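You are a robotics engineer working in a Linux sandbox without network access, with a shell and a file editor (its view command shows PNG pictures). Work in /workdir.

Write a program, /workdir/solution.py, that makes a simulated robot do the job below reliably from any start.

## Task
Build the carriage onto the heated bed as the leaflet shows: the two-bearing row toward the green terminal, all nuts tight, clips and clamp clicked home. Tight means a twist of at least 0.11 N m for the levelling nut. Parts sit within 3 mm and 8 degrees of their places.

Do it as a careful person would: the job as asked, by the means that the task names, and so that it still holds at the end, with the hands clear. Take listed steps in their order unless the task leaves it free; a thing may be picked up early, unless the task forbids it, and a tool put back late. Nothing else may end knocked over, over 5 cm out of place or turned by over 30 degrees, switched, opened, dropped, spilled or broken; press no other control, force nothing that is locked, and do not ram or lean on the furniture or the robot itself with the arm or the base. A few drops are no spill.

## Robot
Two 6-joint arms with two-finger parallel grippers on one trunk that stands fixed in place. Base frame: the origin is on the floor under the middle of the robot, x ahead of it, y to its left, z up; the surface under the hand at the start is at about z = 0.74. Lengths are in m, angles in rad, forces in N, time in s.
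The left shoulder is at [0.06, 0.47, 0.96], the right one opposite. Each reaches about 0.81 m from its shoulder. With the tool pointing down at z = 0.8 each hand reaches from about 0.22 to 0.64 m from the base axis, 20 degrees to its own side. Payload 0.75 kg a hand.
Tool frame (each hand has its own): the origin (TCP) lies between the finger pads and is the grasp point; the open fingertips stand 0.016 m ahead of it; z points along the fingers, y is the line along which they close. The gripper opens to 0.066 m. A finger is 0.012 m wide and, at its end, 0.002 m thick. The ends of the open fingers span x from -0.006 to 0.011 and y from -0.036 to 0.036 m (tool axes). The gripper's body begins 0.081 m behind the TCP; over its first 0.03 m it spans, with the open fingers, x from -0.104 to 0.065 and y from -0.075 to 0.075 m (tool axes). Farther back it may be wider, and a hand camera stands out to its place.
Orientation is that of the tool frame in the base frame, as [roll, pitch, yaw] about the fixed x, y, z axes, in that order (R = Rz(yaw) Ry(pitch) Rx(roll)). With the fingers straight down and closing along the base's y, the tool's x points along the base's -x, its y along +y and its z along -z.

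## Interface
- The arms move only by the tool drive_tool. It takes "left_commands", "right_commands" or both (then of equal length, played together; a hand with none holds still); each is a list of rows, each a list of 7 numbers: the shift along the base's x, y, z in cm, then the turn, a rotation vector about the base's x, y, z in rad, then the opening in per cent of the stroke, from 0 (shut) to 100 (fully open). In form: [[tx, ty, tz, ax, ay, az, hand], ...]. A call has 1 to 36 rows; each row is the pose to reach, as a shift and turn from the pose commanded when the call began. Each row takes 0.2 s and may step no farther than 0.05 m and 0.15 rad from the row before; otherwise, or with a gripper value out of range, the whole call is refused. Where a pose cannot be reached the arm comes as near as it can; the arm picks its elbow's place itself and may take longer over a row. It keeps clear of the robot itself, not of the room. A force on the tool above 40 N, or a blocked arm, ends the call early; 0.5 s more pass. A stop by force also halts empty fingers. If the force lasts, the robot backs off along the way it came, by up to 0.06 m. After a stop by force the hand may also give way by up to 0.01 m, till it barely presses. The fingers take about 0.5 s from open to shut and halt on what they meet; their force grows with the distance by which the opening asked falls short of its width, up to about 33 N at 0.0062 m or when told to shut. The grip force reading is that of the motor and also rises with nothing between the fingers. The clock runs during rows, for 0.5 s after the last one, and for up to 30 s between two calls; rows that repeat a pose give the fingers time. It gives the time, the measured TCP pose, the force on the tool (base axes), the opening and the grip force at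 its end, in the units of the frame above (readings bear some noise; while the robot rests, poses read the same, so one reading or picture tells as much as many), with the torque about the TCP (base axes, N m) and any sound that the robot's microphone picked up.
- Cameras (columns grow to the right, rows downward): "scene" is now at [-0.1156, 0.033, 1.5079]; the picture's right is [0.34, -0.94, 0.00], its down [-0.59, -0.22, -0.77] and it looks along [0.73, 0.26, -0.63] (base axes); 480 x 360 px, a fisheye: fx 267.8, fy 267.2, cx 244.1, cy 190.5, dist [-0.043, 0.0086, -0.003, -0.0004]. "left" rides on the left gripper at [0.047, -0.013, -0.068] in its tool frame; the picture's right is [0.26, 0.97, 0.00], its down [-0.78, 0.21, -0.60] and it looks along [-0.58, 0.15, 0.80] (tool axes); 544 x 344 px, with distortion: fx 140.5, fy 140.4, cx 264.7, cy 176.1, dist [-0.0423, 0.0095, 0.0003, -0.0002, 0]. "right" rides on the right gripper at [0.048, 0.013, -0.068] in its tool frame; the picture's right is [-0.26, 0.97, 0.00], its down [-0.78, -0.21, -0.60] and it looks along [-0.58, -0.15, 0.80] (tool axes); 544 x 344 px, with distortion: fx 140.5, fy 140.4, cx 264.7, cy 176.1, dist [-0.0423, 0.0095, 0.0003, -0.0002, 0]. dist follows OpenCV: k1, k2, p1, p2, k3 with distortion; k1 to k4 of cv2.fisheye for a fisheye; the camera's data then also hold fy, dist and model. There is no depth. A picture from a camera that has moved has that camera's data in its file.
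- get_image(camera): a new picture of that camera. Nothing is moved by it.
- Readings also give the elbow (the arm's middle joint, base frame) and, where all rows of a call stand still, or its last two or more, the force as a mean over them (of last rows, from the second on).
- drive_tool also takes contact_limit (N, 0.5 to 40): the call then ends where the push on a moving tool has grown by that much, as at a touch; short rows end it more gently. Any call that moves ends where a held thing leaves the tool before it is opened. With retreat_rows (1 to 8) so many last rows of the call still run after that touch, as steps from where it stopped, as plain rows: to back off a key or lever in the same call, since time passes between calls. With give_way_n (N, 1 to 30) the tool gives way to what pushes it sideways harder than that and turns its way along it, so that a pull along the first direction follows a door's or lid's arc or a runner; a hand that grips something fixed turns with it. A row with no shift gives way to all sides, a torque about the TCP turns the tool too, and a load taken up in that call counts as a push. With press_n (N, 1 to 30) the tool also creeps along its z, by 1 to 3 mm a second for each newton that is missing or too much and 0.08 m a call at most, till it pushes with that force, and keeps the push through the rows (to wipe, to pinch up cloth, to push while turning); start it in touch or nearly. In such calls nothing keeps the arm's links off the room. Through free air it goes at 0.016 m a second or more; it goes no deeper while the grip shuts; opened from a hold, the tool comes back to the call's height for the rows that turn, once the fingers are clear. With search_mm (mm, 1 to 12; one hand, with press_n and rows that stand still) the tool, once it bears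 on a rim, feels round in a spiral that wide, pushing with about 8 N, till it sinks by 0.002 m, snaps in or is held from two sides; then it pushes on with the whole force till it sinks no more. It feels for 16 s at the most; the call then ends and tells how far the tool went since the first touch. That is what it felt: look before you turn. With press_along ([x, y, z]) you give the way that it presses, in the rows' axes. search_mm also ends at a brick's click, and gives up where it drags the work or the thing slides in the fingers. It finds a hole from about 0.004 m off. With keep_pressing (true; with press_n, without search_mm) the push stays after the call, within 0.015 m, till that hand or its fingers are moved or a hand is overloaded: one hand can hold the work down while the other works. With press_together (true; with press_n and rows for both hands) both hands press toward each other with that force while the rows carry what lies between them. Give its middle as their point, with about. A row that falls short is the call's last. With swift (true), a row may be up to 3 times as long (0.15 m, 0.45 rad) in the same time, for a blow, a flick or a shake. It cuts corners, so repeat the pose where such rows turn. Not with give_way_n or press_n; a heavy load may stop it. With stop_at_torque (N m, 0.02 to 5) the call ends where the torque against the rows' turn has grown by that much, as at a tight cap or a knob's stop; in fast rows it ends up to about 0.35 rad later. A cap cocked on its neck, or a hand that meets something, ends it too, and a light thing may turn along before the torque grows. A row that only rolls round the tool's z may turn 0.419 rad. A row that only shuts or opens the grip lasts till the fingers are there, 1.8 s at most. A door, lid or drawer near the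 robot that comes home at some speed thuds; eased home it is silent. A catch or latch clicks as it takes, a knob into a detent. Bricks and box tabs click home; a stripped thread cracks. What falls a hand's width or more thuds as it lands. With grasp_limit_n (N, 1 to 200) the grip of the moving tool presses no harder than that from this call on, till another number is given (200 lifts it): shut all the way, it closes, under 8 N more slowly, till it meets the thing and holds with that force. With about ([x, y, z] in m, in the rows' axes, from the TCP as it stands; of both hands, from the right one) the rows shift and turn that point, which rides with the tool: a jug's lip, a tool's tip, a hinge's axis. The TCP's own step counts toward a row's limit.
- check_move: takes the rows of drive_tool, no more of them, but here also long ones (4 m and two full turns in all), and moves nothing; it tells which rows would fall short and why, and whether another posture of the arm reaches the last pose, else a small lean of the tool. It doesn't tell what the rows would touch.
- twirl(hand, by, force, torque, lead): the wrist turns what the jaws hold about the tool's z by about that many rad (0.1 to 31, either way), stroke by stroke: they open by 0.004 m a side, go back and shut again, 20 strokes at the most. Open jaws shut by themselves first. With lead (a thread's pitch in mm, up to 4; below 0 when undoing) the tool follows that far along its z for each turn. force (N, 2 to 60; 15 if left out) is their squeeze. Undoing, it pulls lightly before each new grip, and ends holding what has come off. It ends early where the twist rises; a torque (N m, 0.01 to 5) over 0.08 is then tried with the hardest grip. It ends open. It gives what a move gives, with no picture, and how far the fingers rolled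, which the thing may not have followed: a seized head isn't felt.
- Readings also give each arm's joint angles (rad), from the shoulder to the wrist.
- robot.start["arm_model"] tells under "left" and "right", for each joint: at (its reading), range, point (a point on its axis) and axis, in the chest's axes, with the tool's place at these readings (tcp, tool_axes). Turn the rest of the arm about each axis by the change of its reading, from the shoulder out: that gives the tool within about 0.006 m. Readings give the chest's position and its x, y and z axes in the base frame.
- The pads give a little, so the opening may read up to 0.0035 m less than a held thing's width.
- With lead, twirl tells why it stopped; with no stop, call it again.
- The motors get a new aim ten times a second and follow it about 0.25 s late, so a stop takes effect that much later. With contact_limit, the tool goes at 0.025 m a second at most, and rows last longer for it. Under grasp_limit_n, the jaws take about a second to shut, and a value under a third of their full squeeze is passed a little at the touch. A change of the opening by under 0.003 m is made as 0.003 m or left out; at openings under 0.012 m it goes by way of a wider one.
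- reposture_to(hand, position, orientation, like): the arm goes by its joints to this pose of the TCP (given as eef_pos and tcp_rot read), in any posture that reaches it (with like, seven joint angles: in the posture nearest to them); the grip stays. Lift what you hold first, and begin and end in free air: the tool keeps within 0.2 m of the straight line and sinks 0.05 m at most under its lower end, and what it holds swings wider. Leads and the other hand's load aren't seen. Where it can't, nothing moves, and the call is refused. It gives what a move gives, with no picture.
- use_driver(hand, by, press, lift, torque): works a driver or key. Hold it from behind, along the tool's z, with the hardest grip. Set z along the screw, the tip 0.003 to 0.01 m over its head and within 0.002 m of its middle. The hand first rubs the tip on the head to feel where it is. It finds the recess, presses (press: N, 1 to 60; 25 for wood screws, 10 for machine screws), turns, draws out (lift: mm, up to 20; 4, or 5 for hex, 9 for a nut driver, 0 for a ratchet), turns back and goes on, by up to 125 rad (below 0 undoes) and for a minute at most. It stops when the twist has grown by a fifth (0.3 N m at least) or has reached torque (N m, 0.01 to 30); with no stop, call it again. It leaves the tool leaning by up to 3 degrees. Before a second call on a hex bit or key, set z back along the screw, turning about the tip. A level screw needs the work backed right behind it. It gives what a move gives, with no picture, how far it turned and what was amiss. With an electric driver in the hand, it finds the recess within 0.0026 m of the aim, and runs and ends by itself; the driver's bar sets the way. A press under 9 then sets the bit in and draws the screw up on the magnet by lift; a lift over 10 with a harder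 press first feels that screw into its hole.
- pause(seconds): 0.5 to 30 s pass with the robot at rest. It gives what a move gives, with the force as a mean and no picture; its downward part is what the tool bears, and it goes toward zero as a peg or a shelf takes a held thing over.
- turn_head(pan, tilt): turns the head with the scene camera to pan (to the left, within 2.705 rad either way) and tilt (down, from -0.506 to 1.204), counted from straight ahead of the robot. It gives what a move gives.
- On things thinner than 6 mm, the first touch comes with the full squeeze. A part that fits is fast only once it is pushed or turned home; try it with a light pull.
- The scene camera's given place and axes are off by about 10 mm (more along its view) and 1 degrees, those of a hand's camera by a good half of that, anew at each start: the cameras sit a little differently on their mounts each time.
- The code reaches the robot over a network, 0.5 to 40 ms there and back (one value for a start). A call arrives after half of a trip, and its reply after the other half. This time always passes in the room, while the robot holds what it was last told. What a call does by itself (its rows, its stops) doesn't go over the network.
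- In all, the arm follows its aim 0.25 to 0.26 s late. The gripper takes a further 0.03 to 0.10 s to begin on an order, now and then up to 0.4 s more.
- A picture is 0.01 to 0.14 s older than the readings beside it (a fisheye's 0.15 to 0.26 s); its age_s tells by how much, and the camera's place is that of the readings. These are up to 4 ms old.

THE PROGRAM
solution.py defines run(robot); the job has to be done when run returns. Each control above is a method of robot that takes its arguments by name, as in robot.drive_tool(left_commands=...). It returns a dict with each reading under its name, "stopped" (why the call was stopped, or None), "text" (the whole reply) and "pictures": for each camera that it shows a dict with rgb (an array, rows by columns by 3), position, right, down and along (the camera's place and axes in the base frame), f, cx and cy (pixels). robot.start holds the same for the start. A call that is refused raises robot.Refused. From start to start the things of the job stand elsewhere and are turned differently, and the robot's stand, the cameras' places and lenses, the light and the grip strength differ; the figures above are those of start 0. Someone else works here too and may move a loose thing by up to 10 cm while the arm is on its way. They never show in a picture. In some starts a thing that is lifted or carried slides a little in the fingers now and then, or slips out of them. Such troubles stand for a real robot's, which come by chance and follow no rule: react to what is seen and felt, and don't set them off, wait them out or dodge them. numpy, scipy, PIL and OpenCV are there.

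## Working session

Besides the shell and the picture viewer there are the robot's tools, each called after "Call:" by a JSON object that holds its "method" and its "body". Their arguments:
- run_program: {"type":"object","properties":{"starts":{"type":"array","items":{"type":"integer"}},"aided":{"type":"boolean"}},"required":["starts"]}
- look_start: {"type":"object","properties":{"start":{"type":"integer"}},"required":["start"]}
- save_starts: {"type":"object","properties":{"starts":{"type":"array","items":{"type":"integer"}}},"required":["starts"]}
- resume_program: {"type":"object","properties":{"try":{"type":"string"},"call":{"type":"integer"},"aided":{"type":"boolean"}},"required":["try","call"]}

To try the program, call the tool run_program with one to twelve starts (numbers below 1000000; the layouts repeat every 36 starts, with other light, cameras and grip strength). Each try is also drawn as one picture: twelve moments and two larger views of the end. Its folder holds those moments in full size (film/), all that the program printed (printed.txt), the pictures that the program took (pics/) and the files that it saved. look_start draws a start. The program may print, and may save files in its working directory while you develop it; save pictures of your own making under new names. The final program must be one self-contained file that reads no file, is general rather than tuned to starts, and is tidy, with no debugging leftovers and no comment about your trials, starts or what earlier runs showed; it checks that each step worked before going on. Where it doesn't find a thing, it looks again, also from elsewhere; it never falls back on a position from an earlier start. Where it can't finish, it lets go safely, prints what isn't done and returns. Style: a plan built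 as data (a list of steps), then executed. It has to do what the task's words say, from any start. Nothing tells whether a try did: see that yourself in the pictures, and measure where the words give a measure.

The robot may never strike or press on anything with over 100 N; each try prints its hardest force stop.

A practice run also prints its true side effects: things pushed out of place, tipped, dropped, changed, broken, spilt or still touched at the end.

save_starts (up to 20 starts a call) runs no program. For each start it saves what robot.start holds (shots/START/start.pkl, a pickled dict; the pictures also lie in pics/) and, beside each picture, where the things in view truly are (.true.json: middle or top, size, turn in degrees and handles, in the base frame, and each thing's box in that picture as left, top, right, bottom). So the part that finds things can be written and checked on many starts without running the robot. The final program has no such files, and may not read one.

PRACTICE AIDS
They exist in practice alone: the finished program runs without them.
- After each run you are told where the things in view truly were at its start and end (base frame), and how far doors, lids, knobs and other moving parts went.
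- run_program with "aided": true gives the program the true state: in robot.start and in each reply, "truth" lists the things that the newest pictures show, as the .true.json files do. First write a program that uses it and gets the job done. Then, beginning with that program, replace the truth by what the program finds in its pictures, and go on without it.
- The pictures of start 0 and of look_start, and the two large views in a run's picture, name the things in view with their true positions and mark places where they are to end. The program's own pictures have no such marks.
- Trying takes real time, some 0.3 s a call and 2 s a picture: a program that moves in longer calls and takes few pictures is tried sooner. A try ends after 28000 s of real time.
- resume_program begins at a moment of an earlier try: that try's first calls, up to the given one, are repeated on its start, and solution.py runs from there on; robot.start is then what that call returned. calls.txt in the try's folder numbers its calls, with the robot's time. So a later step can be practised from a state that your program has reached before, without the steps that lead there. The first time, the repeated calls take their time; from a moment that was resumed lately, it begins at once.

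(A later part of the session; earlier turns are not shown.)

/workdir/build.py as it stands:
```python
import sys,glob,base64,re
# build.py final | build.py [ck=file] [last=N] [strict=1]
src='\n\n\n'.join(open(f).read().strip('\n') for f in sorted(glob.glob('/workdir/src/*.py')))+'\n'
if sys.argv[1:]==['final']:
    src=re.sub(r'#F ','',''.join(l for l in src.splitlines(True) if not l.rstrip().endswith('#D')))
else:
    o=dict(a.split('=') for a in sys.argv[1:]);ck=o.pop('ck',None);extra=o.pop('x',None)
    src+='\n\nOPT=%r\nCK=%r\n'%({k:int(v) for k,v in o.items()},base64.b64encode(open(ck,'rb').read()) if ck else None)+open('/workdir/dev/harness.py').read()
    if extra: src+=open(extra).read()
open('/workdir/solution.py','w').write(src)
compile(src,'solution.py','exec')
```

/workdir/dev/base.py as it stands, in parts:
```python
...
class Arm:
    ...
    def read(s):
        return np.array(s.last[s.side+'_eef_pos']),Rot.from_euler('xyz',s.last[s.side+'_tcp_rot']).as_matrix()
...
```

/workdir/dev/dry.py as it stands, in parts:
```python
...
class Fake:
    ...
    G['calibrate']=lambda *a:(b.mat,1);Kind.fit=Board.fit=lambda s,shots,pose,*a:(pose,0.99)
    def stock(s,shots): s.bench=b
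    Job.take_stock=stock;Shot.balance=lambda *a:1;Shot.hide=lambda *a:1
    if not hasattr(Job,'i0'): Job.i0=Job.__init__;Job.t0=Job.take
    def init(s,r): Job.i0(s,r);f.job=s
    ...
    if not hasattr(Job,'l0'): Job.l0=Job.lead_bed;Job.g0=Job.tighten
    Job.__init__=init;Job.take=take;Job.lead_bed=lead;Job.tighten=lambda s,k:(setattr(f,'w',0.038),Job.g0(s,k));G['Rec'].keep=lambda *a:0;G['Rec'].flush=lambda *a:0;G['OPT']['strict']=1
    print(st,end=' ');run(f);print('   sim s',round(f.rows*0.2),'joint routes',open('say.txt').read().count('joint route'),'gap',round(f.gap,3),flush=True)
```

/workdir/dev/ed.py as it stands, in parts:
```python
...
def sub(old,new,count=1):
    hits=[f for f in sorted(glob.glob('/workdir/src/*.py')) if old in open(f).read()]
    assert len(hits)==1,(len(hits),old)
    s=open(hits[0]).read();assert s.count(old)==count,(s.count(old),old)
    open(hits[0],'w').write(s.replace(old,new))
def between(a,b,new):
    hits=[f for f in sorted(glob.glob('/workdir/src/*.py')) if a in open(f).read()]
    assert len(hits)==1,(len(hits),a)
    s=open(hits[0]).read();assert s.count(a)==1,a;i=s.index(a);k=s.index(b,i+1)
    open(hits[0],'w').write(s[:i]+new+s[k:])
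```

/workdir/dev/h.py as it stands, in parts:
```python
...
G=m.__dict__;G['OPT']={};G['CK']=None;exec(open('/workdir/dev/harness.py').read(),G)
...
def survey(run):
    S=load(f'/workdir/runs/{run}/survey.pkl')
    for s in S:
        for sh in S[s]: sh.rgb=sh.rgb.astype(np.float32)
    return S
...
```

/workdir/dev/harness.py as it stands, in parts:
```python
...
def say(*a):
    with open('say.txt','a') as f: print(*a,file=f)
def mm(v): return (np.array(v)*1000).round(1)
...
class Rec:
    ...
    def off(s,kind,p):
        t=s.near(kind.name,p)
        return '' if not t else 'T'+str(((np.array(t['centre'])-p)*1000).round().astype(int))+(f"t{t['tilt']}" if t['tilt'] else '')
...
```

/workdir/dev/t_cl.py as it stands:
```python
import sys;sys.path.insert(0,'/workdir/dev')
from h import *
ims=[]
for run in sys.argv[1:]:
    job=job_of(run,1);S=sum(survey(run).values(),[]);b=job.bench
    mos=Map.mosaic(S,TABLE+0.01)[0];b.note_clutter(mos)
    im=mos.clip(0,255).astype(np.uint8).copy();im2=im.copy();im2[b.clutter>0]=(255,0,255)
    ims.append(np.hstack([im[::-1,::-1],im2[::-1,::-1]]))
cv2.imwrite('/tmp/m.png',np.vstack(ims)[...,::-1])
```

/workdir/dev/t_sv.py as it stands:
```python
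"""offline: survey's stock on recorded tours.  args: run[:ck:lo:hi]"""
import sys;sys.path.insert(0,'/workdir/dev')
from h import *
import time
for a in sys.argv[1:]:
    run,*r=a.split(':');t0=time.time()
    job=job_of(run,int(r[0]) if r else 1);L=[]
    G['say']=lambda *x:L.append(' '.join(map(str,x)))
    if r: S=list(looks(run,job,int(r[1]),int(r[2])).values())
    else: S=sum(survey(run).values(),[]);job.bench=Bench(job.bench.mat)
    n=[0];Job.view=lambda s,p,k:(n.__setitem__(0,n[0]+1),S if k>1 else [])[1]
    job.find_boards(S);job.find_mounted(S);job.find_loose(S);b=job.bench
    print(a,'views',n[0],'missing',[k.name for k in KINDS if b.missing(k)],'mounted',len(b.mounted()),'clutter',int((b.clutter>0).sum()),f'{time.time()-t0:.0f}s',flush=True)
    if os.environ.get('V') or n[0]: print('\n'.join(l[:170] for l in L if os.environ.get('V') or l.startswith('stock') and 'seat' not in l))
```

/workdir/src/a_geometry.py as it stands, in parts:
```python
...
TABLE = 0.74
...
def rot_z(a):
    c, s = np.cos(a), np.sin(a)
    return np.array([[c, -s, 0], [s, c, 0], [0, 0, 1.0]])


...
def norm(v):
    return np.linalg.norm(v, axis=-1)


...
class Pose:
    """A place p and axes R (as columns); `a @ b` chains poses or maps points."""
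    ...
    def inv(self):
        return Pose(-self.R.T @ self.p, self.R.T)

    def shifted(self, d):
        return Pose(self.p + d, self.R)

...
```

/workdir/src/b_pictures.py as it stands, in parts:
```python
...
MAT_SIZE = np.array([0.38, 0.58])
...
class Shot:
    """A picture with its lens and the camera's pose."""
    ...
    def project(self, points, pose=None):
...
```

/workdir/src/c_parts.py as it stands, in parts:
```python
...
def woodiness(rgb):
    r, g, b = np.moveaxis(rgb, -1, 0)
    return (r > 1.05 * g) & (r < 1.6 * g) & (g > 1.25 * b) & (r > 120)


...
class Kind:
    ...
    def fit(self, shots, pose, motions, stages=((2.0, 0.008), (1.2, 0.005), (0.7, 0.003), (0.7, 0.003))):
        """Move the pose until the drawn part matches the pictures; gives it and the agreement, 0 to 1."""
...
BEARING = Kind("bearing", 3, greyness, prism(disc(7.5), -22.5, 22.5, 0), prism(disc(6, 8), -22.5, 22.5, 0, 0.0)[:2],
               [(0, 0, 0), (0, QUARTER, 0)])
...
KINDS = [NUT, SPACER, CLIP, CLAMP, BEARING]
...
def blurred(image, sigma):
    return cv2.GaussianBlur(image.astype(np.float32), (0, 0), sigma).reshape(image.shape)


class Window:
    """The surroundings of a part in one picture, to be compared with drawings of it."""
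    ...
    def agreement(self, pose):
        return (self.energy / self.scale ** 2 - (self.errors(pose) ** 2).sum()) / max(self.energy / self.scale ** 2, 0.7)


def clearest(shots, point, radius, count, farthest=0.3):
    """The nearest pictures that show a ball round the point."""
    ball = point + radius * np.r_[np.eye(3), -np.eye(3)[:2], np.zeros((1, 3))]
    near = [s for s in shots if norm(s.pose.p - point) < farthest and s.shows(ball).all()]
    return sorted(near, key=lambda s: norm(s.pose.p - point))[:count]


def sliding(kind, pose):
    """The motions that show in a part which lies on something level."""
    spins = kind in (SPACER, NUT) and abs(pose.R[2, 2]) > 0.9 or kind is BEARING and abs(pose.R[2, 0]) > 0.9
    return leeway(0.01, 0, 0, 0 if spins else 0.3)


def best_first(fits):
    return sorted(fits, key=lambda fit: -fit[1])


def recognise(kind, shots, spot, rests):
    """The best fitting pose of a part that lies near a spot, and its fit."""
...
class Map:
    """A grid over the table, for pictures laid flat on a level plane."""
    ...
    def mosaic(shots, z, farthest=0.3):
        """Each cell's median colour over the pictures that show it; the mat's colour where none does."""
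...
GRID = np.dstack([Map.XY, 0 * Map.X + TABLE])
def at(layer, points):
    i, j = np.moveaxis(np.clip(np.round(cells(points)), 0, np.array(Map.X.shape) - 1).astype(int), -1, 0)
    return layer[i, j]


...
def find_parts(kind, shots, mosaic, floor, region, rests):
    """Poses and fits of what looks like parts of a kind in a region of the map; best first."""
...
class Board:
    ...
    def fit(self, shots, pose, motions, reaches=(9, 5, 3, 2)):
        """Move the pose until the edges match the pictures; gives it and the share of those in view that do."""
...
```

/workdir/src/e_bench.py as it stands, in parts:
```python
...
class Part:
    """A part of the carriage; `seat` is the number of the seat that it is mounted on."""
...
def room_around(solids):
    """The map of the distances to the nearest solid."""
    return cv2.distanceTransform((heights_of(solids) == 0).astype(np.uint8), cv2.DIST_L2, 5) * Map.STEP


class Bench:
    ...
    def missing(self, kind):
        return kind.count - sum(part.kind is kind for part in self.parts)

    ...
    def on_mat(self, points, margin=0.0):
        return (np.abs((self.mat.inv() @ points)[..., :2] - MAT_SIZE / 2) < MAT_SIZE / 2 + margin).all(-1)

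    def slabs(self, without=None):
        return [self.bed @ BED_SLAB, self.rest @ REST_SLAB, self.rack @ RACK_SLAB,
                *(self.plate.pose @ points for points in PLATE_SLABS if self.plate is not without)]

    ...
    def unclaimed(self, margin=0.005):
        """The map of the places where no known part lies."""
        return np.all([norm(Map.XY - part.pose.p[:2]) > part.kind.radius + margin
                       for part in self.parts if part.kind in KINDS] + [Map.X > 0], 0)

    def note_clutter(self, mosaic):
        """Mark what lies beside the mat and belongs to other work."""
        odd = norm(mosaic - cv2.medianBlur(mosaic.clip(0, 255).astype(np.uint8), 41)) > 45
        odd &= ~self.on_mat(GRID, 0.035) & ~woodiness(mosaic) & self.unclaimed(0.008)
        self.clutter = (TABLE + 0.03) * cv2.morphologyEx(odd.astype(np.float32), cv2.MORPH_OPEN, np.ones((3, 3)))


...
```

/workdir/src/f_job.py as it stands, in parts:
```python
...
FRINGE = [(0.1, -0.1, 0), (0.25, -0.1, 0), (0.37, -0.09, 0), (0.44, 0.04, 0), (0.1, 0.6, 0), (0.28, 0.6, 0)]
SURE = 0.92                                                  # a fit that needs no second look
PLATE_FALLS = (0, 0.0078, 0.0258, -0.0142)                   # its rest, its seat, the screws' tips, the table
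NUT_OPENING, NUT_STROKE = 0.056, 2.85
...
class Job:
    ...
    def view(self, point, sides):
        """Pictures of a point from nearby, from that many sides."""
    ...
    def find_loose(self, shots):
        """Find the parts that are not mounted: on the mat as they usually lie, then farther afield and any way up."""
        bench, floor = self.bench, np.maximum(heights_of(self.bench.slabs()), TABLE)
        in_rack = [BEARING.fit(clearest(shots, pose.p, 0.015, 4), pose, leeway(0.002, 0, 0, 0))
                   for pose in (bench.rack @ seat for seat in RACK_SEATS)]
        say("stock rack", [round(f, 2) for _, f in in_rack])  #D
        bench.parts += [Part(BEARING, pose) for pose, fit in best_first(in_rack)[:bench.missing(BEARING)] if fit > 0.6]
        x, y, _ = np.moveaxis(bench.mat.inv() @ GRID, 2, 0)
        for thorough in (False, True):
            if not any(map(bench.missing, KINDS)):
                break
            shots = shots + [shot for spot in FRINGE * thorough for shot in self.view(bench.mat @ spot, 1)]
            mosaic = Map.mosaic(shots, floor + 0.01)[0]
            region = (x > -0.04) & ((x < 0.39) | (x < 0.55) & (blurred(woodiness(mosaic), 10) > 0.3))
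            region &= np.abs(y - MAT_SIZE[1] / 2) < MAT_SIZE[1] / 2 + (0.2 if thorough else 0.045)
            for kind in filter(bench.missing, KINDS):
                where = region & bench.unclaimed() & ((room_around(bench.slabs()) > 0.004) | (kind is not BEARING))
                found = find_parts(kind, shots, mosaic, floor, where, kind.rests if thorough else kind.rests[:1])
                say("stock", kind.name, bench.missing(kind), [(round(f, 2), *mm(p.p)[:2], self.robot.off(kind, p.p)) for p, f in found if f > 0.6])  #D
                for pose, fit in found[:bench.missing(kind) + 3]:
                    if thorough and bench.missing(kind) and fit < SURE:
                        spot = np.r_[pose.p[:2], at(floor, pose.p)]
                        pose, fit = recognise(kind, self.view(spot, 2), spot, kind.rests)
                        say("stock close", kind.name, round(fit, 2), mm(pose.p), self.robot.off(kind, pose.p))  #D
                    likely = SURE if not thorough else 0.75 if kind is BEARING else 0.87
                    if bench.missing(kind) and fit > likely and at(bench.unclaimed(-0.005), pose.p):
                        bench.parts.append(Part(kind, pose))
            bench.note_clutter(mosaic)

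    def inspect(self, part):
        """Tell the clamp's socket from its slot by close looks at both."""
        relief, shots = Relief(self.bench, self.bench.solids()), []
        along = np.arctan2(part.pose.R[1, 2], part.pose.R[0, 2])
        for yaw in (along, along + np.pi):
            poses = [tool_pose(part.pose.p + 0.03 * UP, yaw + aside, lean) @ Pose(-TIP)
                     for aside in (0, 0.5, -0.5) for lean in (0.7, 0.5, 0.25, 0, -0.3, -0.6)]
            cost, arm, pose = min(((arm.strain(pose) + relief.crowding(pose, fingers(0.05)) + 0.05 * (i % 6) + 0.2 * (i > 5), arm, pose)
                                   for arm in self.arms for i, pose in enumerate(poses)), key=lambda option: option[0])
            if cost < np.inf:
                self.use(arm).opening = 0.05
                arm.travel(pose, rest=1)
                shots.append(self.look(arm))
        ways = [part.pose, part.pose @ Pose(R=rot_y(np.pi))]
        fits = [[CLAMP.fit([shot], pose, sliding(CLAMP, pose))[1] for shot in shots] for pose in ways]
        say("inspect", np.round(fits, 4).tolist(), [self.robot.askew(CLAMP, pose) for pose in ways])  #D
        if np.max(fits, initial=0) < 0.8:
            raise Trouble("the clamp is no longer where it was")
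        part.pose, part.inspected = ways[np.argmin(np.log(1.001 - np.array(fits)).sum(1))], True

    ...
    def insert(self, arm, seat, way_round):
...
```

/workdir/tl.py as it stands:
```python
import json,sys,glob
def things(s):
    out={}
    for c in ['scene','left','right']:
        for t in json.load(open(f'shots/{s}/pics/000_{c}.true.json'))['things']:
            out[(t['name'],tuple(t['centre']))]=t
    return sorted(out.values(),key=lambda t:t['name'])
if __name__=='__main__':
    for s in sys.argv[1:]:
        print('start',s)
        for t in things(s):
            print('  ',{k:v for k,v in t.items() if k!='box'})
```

View /tmp/m.png

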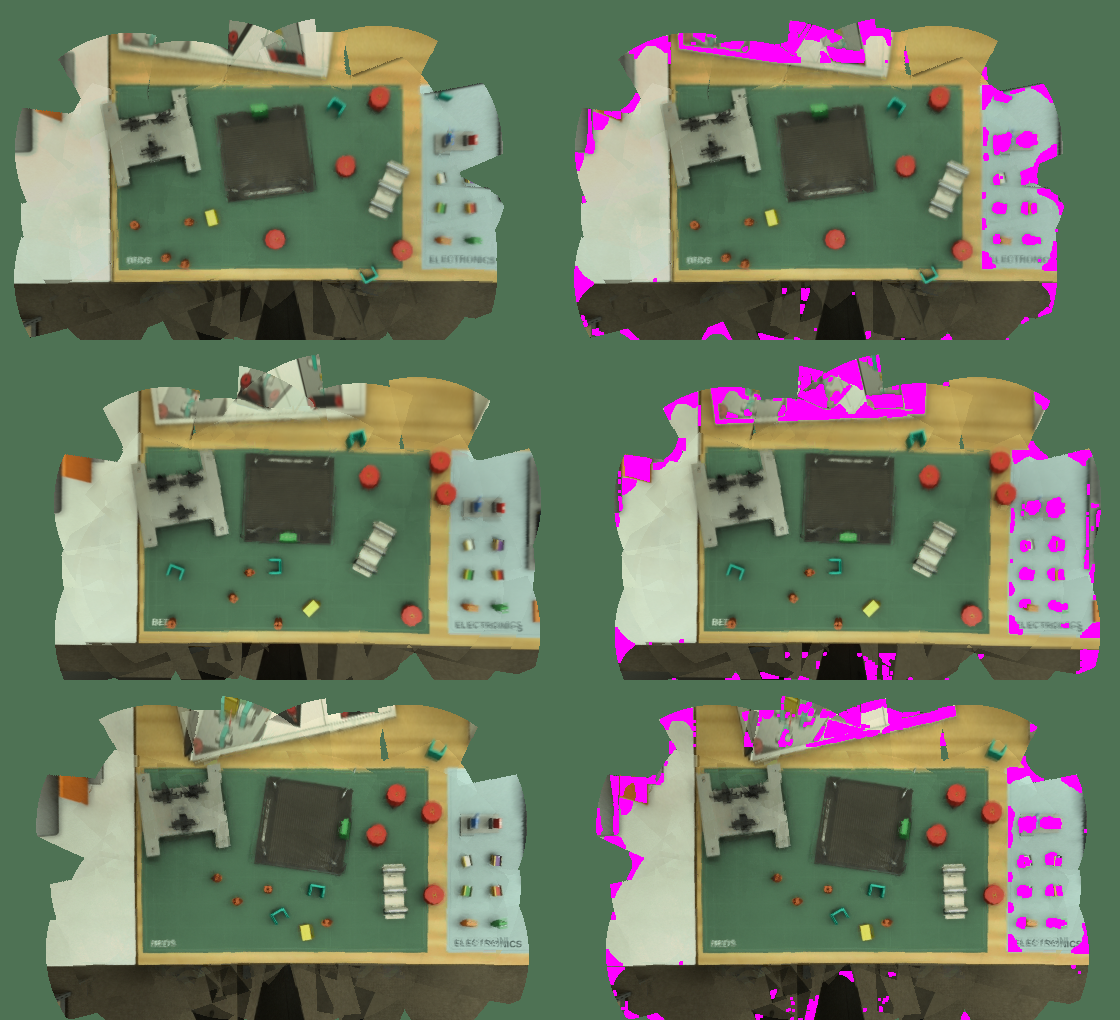

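```bash
cd /workdir; cat dev/ed.py; cat > /tmp/e.py <<'E'
import sys;sys.path.insert(0,'/workdir/dev')
from ed import *
between('def recognise(kind, shots, spot, rests):','class Map:','''def recognise(kind, shots, spot, rests):
    """The best fitting pose of a part that lies near a spot, and its fit."""
    shots, tried = clearest(shots, spot + rests[0].p, 0.7 * kind.radius, 4), [(Pose(spot) @ rests[0], 0.0)]
    for _ in range(2 * bool(shots)):
        for rest in rests:
            turns = 1 if len(sliding(kind, rest)) == 2 else 16
            centred = rest.shifted(-(rest @ kind.points).mean(0) * [1, 1, 0])
            poses = [Pose(spot, rot_z(a)) @ centred for a in np.arange(turns) * 2 * np.pi / turns]
            windows = [Window(kind, s, poses[0], 1.5, 0.012) for s in shots]
            poses.sort(key=lambda pose: -sum(w.agreement(pose) for w in windows))
            tried += [kind.fit(shots, pose, sliding(kind, rest)) for pose in poses[:3]]
        tried = best_first(kind.fit(shots, pose, sliding(kind, pose)) for pose, _ in best_first(tried)[:3])
        if not 0.5 < tried[0][1] < 0.93:
            break
        spot = np.r_[(tried[0][0] @ kind.points).mean(0)[:2], spot[2]]
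    return tried[0]


''')
between('    def note_clutter(self, mosaic):','class Relief:','''    def note_clutter(self, mosaic, seen):
        """Mark what lies beside the mat and belongs to other work."""
        pale = (mosaic.min(2) > 130) & (np.ptp(mosaic, axis=2) < 60)
        odd = seen & ~pale & ~woodiness(mosaic) & ~self.on_mat(GRID, 0.035) & self.unclaimed(0.008)
        odd = cv2.erode((odd & ((self.mat.inv() @ GRID)[..., 0] > 0)).astype(np.float32), np.ones((3, 3)))
        self.clutter = (TABLE + 0.03) * cv2.dilate(odd, np.ones((7, 7)))


''')
E
python3 /tmp/e.py; sed -i 's/mos=Map.mosaic(S,TABLE+0.01)\[0\];b.note_clutter(mos)/mos,seen=Map.mosaic(S,TABLE+0.01);b.note_clutter(mos,seen)/' dev/t_cl.py; python3 dev/t_cl.py 044_start2 039_start30 044_start8
```

```text
import glob
def sub(old,new,count=1):
    hits=[f for f in sorted(glob.glob('/workdir/src/*.py')) if old in open(f).read()]
    assert len(hits)==1,(len(hits),old)
    s=open(hits[0]).read();assert s.count(old)==count,(s.count(old),old)
    open(hits[0],'w').write(s.replace(old,new))
def between(a,b,new):
    hits=[f for f in sorted(glob.glob('/workdir/src/*.py')) if a in open(f).read()]
    assert len(hits)==1,(len(hits),a)
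    s=open(hits[0]).read();assert s.count(a)==1,a;i=s.index(a);k=s.index(b,i+1)
    open(hits[0],'w').write(s[:i]+new+s[k:])
```

View /tmp/m.png

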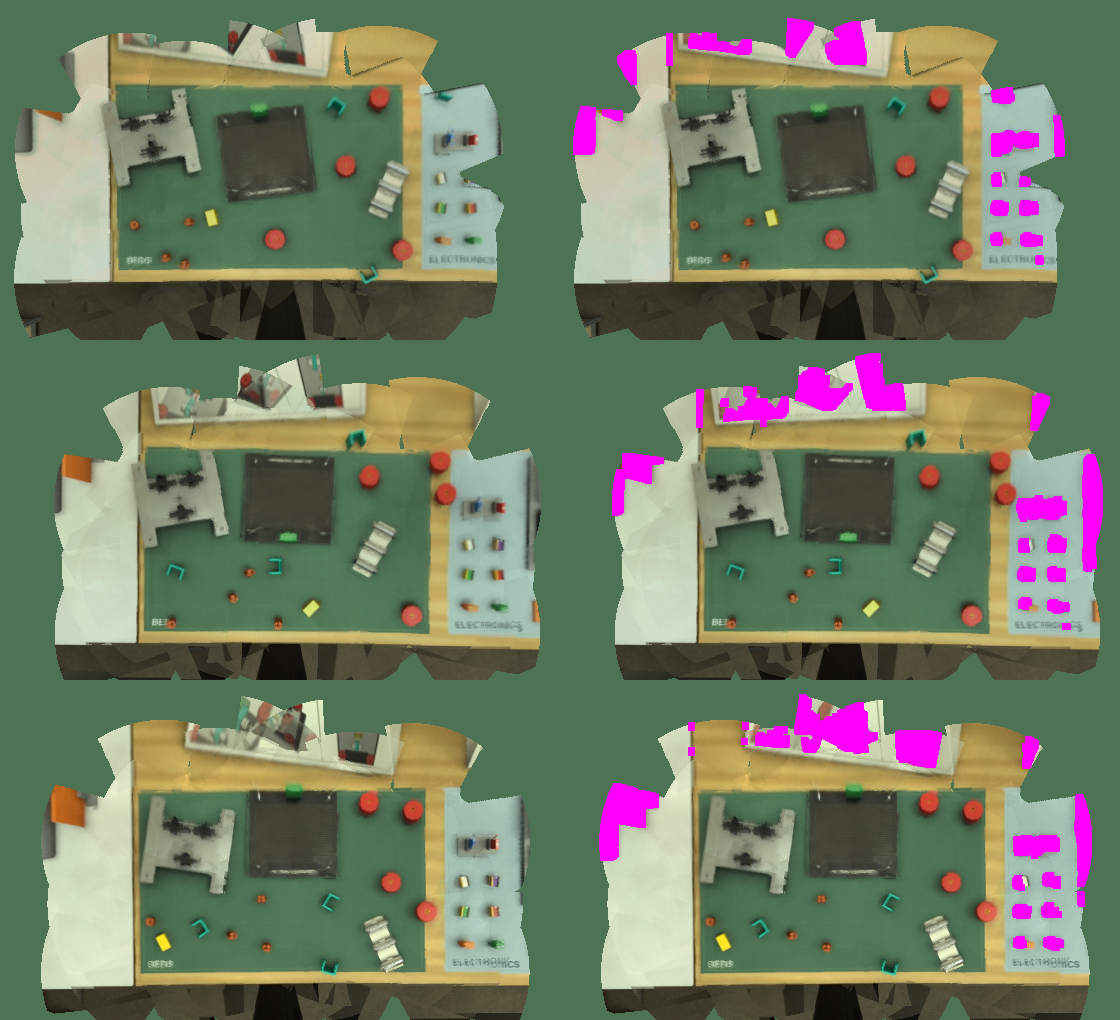

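```bash
cd /workdir; cat > /tmp/e.py <<'E'
import sys;sys.path.insert(0,'/workdir/dev')
from ed import *
between('''        for thorough in (False, True):
            if not any(map''','    def inspect(self, part):','''        for thorough in (False, True):
            shots = shots + [shot for spot in FRINGE * thorough for shot in self.view(bench.mat @ spot, 1)]
            mosaic, seen = Map.mosaic(shots, floor + 0.01)
            region = (x > -0.04) & ((x < 0.39) | (x < 0.55) & (blurred(woodiness(mosaic), 10) > 0.3))
            region &= (np.abs(y - MAT_SIZE[1] / 2) < MAT_SIZE[1] / 2 + (0.2 if thorough else 0.045)) & (bench.clutter == 0)
            for kind in filter(bench.missing, KINDS):
                where = region & bench.unclaimed() & ((room_around(bench.slabs()) > 0.004) | (kind is not BEARING))
                found = find_parts(kind, shots, mosaic, floor, where, kind.rests if thorough else kind.rests[:1])
                say("stock", kind.name, bench.missing(kind), [(round(f, 2), *mm(p.p)[:2], self.robot.off(kind, p.p)) for p, f in found if f > 0.6])  #D
                if thorough:
                    found = best_first(self.look_closer(kind, np.r_[pose.p[:2], at(floor, pose.p)])
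                                       for pose, fit in found[:bench.missing(kind) + 3] if fit > 0.4)
                for pose, fit in found:
                    if bench.missing(kind) and fit > (0.75 if kind is BEARING else 0.85) and at(bench.unclaimed(-0.005), pose.p):
                        bench.parts.append(Part(kind, pose))
            if not any(map(bench.missing, KINDS)):
                return bench.note_clutter(mosaic, seen)

    def look_closer(self, kind, spot):
        """The pose and fit of what lies at a spot; what lies far off the mat is less likely to belong to the job."""
        pose, fit = recognise(kind, self.view(spot, 2), spot, kind.rests)
        say("stock close", kind.name, round(fit, 2), mm(pose.p), self.robot.off(kind, pose.p))  #D
        return pose, fit - 0.04 * (not self.bench.on_mat(spot, 0.045))

''')
sub('''SURE = 0.92                                                  # a fit that needs no second look
''','')
E
python3 /tmp/e.py; V=1 python3 dev/t_sv.py 044_start2 039_start30 039_start10 2>&1 | grep -v board | cut -c1-200
```

```text
044_start2 views 10 missing ['clip'] mounted 0 clutter 0 30s
stock rack [0.94, 0.86, 0.94]
stock nut 4 [(0.99, 639.6, -198.4, ''), (0.99, 338.6, -244.1, ''), (0.99, 504.2, -132.2, ''), (0.98, 360.3, 8.1, '')]
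stock spacer 4 [(0.95, 387.8, 288.8, ''), (0.95, 394.5, 179.6, ''), (0.92, 323.8, 226.3, ''), (0.92, 311.5, 188.5, ''), (0.6, 639.3, -207.9, '')]
stock clip 3 [(0.97, 623.3, -113.0, ''), (0.91, 290.6, -178.8, ''), (0.79, 623.3, 41.2, ''), (0.66, 643.2, -100.0, '')]
stock clamp 1 [(0.98, 403.4, 136.7, ''), (0.97, 403.4, 136.3, '')]
stock clip 1 [(0.83, 640.3, -327.1, ''), (0.79, 623.3, 41.2, ''), (0.7, 641.4, -124.3, ''), (0.7, 641.8, -123.8, ''), (0.64, 626.8, -127.9, ''), (0.63, 306.2, -198.6, '')
stock close clip 0.86 [ 639.9 -328.3  747. ] 
stock close clip 0.78 [623.3  41.2 751. ] 
stock close clip 0.69 [ 641.8 -124.   747. ] 
stock close clip 0.69 [ 641.9 -123.9  747. ] 
039_start30 views 10 missing ['clip'] mounted 0 clutter 0 32s
stock rack [0.85, 0.9, 0.91]
stock nut 4 [(0.99, 562.0, -180.1, ''), (0.99, 527.9, -330.8, ''), (0.99, 592.0, -319.5, ''), (0.98, 289.6, -262.7, '')]
stock spacer 4 [(0.95, 373.3, 60.9, ''), (0.94, 273.4, 215.1, ''), (0.93, 323.6, 93.3, ''), (0.92, 272.7, 2.3, ''), (0.64, 537.5, -327.3, '')]
stock clip 3 [(0.99, 374.9, 207.6, ''), (0.98, 385.9, 8.7, ''), (0.8, 639.8, -154.1, ''), (0.63, 385.6, 228.7, '')]
stock clamp 1 [(0.96, 302.6, -63.6, '')]
stock clip 1 [(0.8, 639.8, -154.1, ''), (0.64, 385.7, 228.7, ''), (0.63, 409.5, 7.0, ''), (0.61, 386.5, 228.3, '')]
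stock close clip 0.69 [ 639.1 -153.8  747. ] 
stock close clip 0.65 [385.5 228.9 747. ] 
stock close clip 0.59 [409.6   6.8 747. ] 
stock close clip 0.64 [386.  228.7 747. ] 
039_start10 views 0 missing [] mounted 0 clutter 9913 14s
stock rack [0.92, 0.86, 0.89]
stock nut 4 [(0.99, 607.1, -233.0, ''), (0.99, 408.8, -307.3, ''), (0.99, 571.5, -303.0, ''), (0.99, 526.5, -194.2, '')]
stock spacer 4 [(0.96, 395.6, 84.5, ''), (0.95, 442.6, 125.1, ''), (0.95, 419.9, 22.4, ''), (0.95, 353.2, -95.5, ''), (0.6, 574.2, -313.9, '')]
stock clip 3 [(0.99, 366.6, -0.8, ''), (0.98, 416.7, -73.8, ''), (0.91, 701.0, -315.7, ''), (0.61, 380.8, -19.9, '')]
stock clamp 1 [(0.99, 333.9, -52.8, '')]
```

```bash
cd /workdir; cat > dev/t_v2.py <<'E'
import sys;sys.path.insert(0,'/workdir/dev')
from h import *
run=sys.argv[1];kind=G[sys.argv[2]];spot=np.array([float(sys.argv[3]),float(sys.argv[4]),TABLE])
S=sum(survey(run).values(),[])
pose,fit=recognise(kind,S,spot,kind.rests[:1]);print(pose.p,np.degrees(pose.yaw),fit)
sh=clearest(S,pose.p,0.7*kind.radius,6);ims=[]
for s in sh:
    w=Window(kind,s,pose,0.7,0.003);print(norm(s.pose.p-pose.p).round(3),w.agreement(pose),kind.fit([s],pose,sliding(kind,pose))[1])
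    c=np.round(s.project(pose.p)).astype(int);pad=cv2.copyMakeBorder(s.rgb.clip(0,255).astype(np.uint8),30,30,30,30,0)
    im=cv2.resize(pad[c[1]:c[1]+60,c[0]:c[0]+60],None,fx=6,fy=6,interpolation=cv2.INTER_CUBIC);i2=im.copy()
    for p in s.project(pose@kind.points): cv2.circle(i2,tuple(np.round((p-c+30.5)*6).astype(int)),1,(255,0,0),-1)
    ims.append(np.vstack([im,i2]))
cv2.imwrite('/tmp/m.png',np.hstack(ims)[...,::-1])
E
python3 dev/t_v2.py 039_start30 CLIP 0.64 -0.154; python3 tl.py 30 | grep clip
```

```text
[ 0.6394 -0.1539  0.747 ] 12.07137747841365 0.6947088431601255
0.219 0.6946951877305853 0.711884430211615
0.259 0.8872110830528176 0.9033406506663096
0.299 0.5565409247191938 0.8368402490430962
   {'name': 'bearing clip', 'centre': [0.369, 0.213, 0.747], 'size': [0.014, 0.029, 0.024], 'yaw': -19.0, 'tilt': 90, 'foot_top_z': [0.74, 0.754]}
   {'name': 'bearing clip', 'centre': [0.382, 0.014, 0.747], 'size': [0.014, 0.029, 0.024], 'yaw': -88.0, 'tilt': 90, 'foot_top_z': [0.74, 0.754]}
```

View /tmp/m.png

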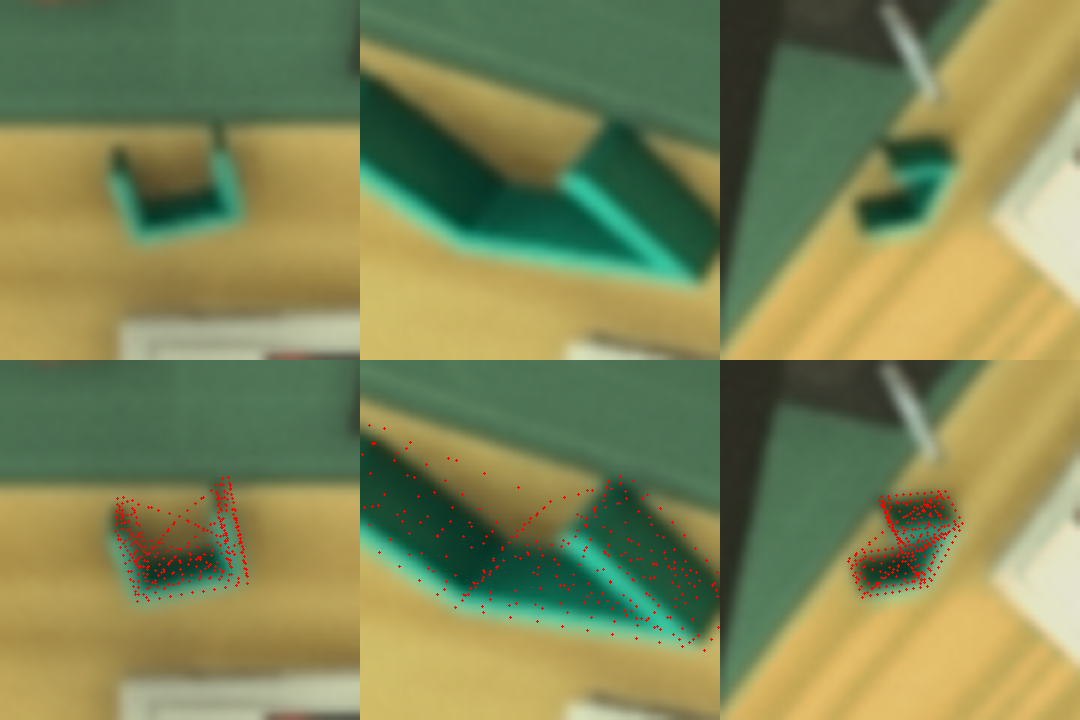

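```bash
cd /workdir; cat > /tmp/e.py <<'E'
import sys;sys.path.insert(0,'/workdir/dev')
from ed import *
sub('''                    found = best_first(self.look_closer(kind, np.r_[pose.p[:2], at(floor, pose.p)])
                                       for pose, fit in found[:bench.missing(kind) + 3] if fit > 0.4)
''','''                    spots = [np.r_[pose.p[:2], at(floor, pose.p)] for pose, fit in found
                             if fit > (0.4 if at(bench.unclaimed(), pose.p) else 0.75)]
                    found = best_first(self.look_closer(kind, spot) for spot in spots[:bench.missing(kind) + 2])
''')
s=open('/workdir/dev/dry.py').read()
s=s.replace("""    def stock(s,shots): s.bench=b
    Job.take_stock=stock;""","""    def stock(s,shots): s.bench=b
    Job.find_boards=stock;Job.find_mounted=Job.find_loose=lambda *a:0;Shot.covered=lambda s,*a:s;""")
s=s.replace("Job.t0=Job.take","Job.t0=Job.grasp").replace("Job.take=take","Job.grasp=take")
open('/workdir/dev/dry.py','w').write(s)
E
python3 /tmp/e.py; (python3 dev/dry.py 2 7 30 2>&1 | tail -20) & (sleep 0; python3 dev/t_plan.py 0 1 2 3 4 5 6 7 8 9 10 11 2>&1 | cut -c1-330); wait
```

```text
2 The carriage is built.
   sim s 1029 joint routes 3 gap 0.06
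7 The carriage is built.
   sim s 1068 joint routes 6 gap 0.052
30 The carriage is built.
   sim s 1043 joint routes 3 gap 0.061
0 bed->0.37,-0.01,d1 r0.559 4s c0.0 c0.0 c0.0 c0.0 |spac . . . . |plat l0.4(-0.1,-0.1) |nut . . . . |bear . . . |clip . . *l1.6(0.0,0.0) . |clam *l2.2(0.9,-0.7) l0.4(-0.2,-0.2) 12s
1 bed->0.34,0.10,d-1 r0.562 6s c0.0 c0.0 c0.0 c0.0 |spac . . . . |plat l0.4(-0.1,-0.1) |nut . . . . |bear . . . |clip . . . |clam *l2.3(0.9,-0.7) l0.3(-0.2,-0.2) 11s
2 bed->0.37,0.00,d-1 r0.562 4s c0.0 c0.0 |spac . . . . |plat l0.4(-0.1,-0.1) |nut . . . . |bear . . . |clip . *r4.2(0.2,0.2) . *r2.2(0.4,0.4) . |clam *l2.1(-0.7,0.9) l0.3(-0.2,-0.2) 13s
3 bed->0.39,0.00,d0 r0.566 3s c0.2 c0.0 c0.0 c0.0 c0.0 c0.1 |spac . . . . |plat l0.4(-0.0,-0.0) |nut . . . . |bear . . . |clip . *r1.7(-0.0,-0.0) . *l1.7(0.0,0.0) . |clam *l2.1(0.9,-0.7) l0.2(-0.0,0.0) 14s
4 bed->0.35,0.05,d0 r0.576 5s c0.0 c0.0 c0.0 c0.0 |spac . . . . |plat l0.4(-0.1,-0.1) |nut . . . . |bear . . . |clip *l2.4(-0.0,-0.0) . *l2.5(-0.0,-0.0) . *r1.6(-0.0,0.0) . |clam *r2.9(0.2,0.2) *r2.0(0.9,-0.7) r0.3(-0.2,-0.2) 17s
5 bed->0.38,0.01,d2 r0.566 3s c0.0 c0.0 c0.0 c0.0 c0.0 c0.0 |spac . . . . |plat l0.4(-0.1,-0.1) |nut . . . . |bear . . . |clip . . *r1.6(0.0,0.0) . |clam *r1.9(-0.7,0.9) r0.3(-0.2,-0.2) 13s
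6 bed->0.38,-0.13,d5 r0.565 6s c0.0 c0.1 c0.1 c0.0 |spac . . . . |plat l2.1(-0.5,-0.5) |nut . . . . |bear . . . |clip . l1.6(0.9,-0.7) *r1.7(0.0,0.0) . |clam *l2.2(-0.7,0.9) r0.3(-0.2,-0.2) 16s
7 bed->0.38,0.04,d-13 r0.560 4s c0.0 c0.0 c0.0 c0.0 |spac . . . . |plat l0.4(-0.1,-0.1) |nut . . . . |bear . . *r1.7(0.0,0.0) . |clip . . *r1.7(0.0,0.0) . |clam *r3.0(0.0,0.0) *r2.0(0.9,-0.7) r0.6(-0.4,-0.4) 13s
8 bed->0.38,-0.02,d7 r0.563 6s c0.0 c0.0 c0.0 c0.0 |spac . . . . |plat l0.4(-0.1,-0.1) |nut . . . . |bear . . . |clip *l2.0(-0.0,-0.0) . *r1.6(0.0,0.0) . *r1.6(0.0,0.0) . |clam *l2.7(-0.0,0.0) *l1.8(0.9,-0.7) l0.3(-0.2,-0.2) 20s
9 bed->0.33,0.06,d-3 r0.562 6s c0.0 c0.0 |spac . . . . |plat l0.4(-0.1,-0.1) |nut . . . . |bear . . . |clip . *l2.4(-0.0,-0.0) . *r1.8(-0.2,-0.2) . |clam *r1.8(0.9,-0.7) r0.3(-0.2,-0.2) 15s
10 bed->0.38,0.01,d2 r0.561 4s c0.0 c0.0 c0.0 c0.0 c0.0 |spac . . . . |plat l0.4(-0.1,-0.1) |nut . . . . |bear . . . |clip . . *r3.1(-0.6,-0.6) *r1.6(0.9,-0.7) . |clam *l1.9(-0.7,0.9) l0.3(-0.2,-0.2) 15s
11 bed->0.39,0.00,d-2 r0.566 5s c0.0 c0.0 c0.0 c0.0 c0.0 |spac . . . . |plat l0.4(-0.1,-0.1) |nut . . . . |bear . . . |clip . *r1.6(0.0,0.0) . *r1.8(-0.0,-0.0) . |clam *l2.0(0.9,-0.7) l0.3(-0.2,-0.2) 15s
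```

```bash
cd /workdir; python3 build.py
```

```text
(no output)
```

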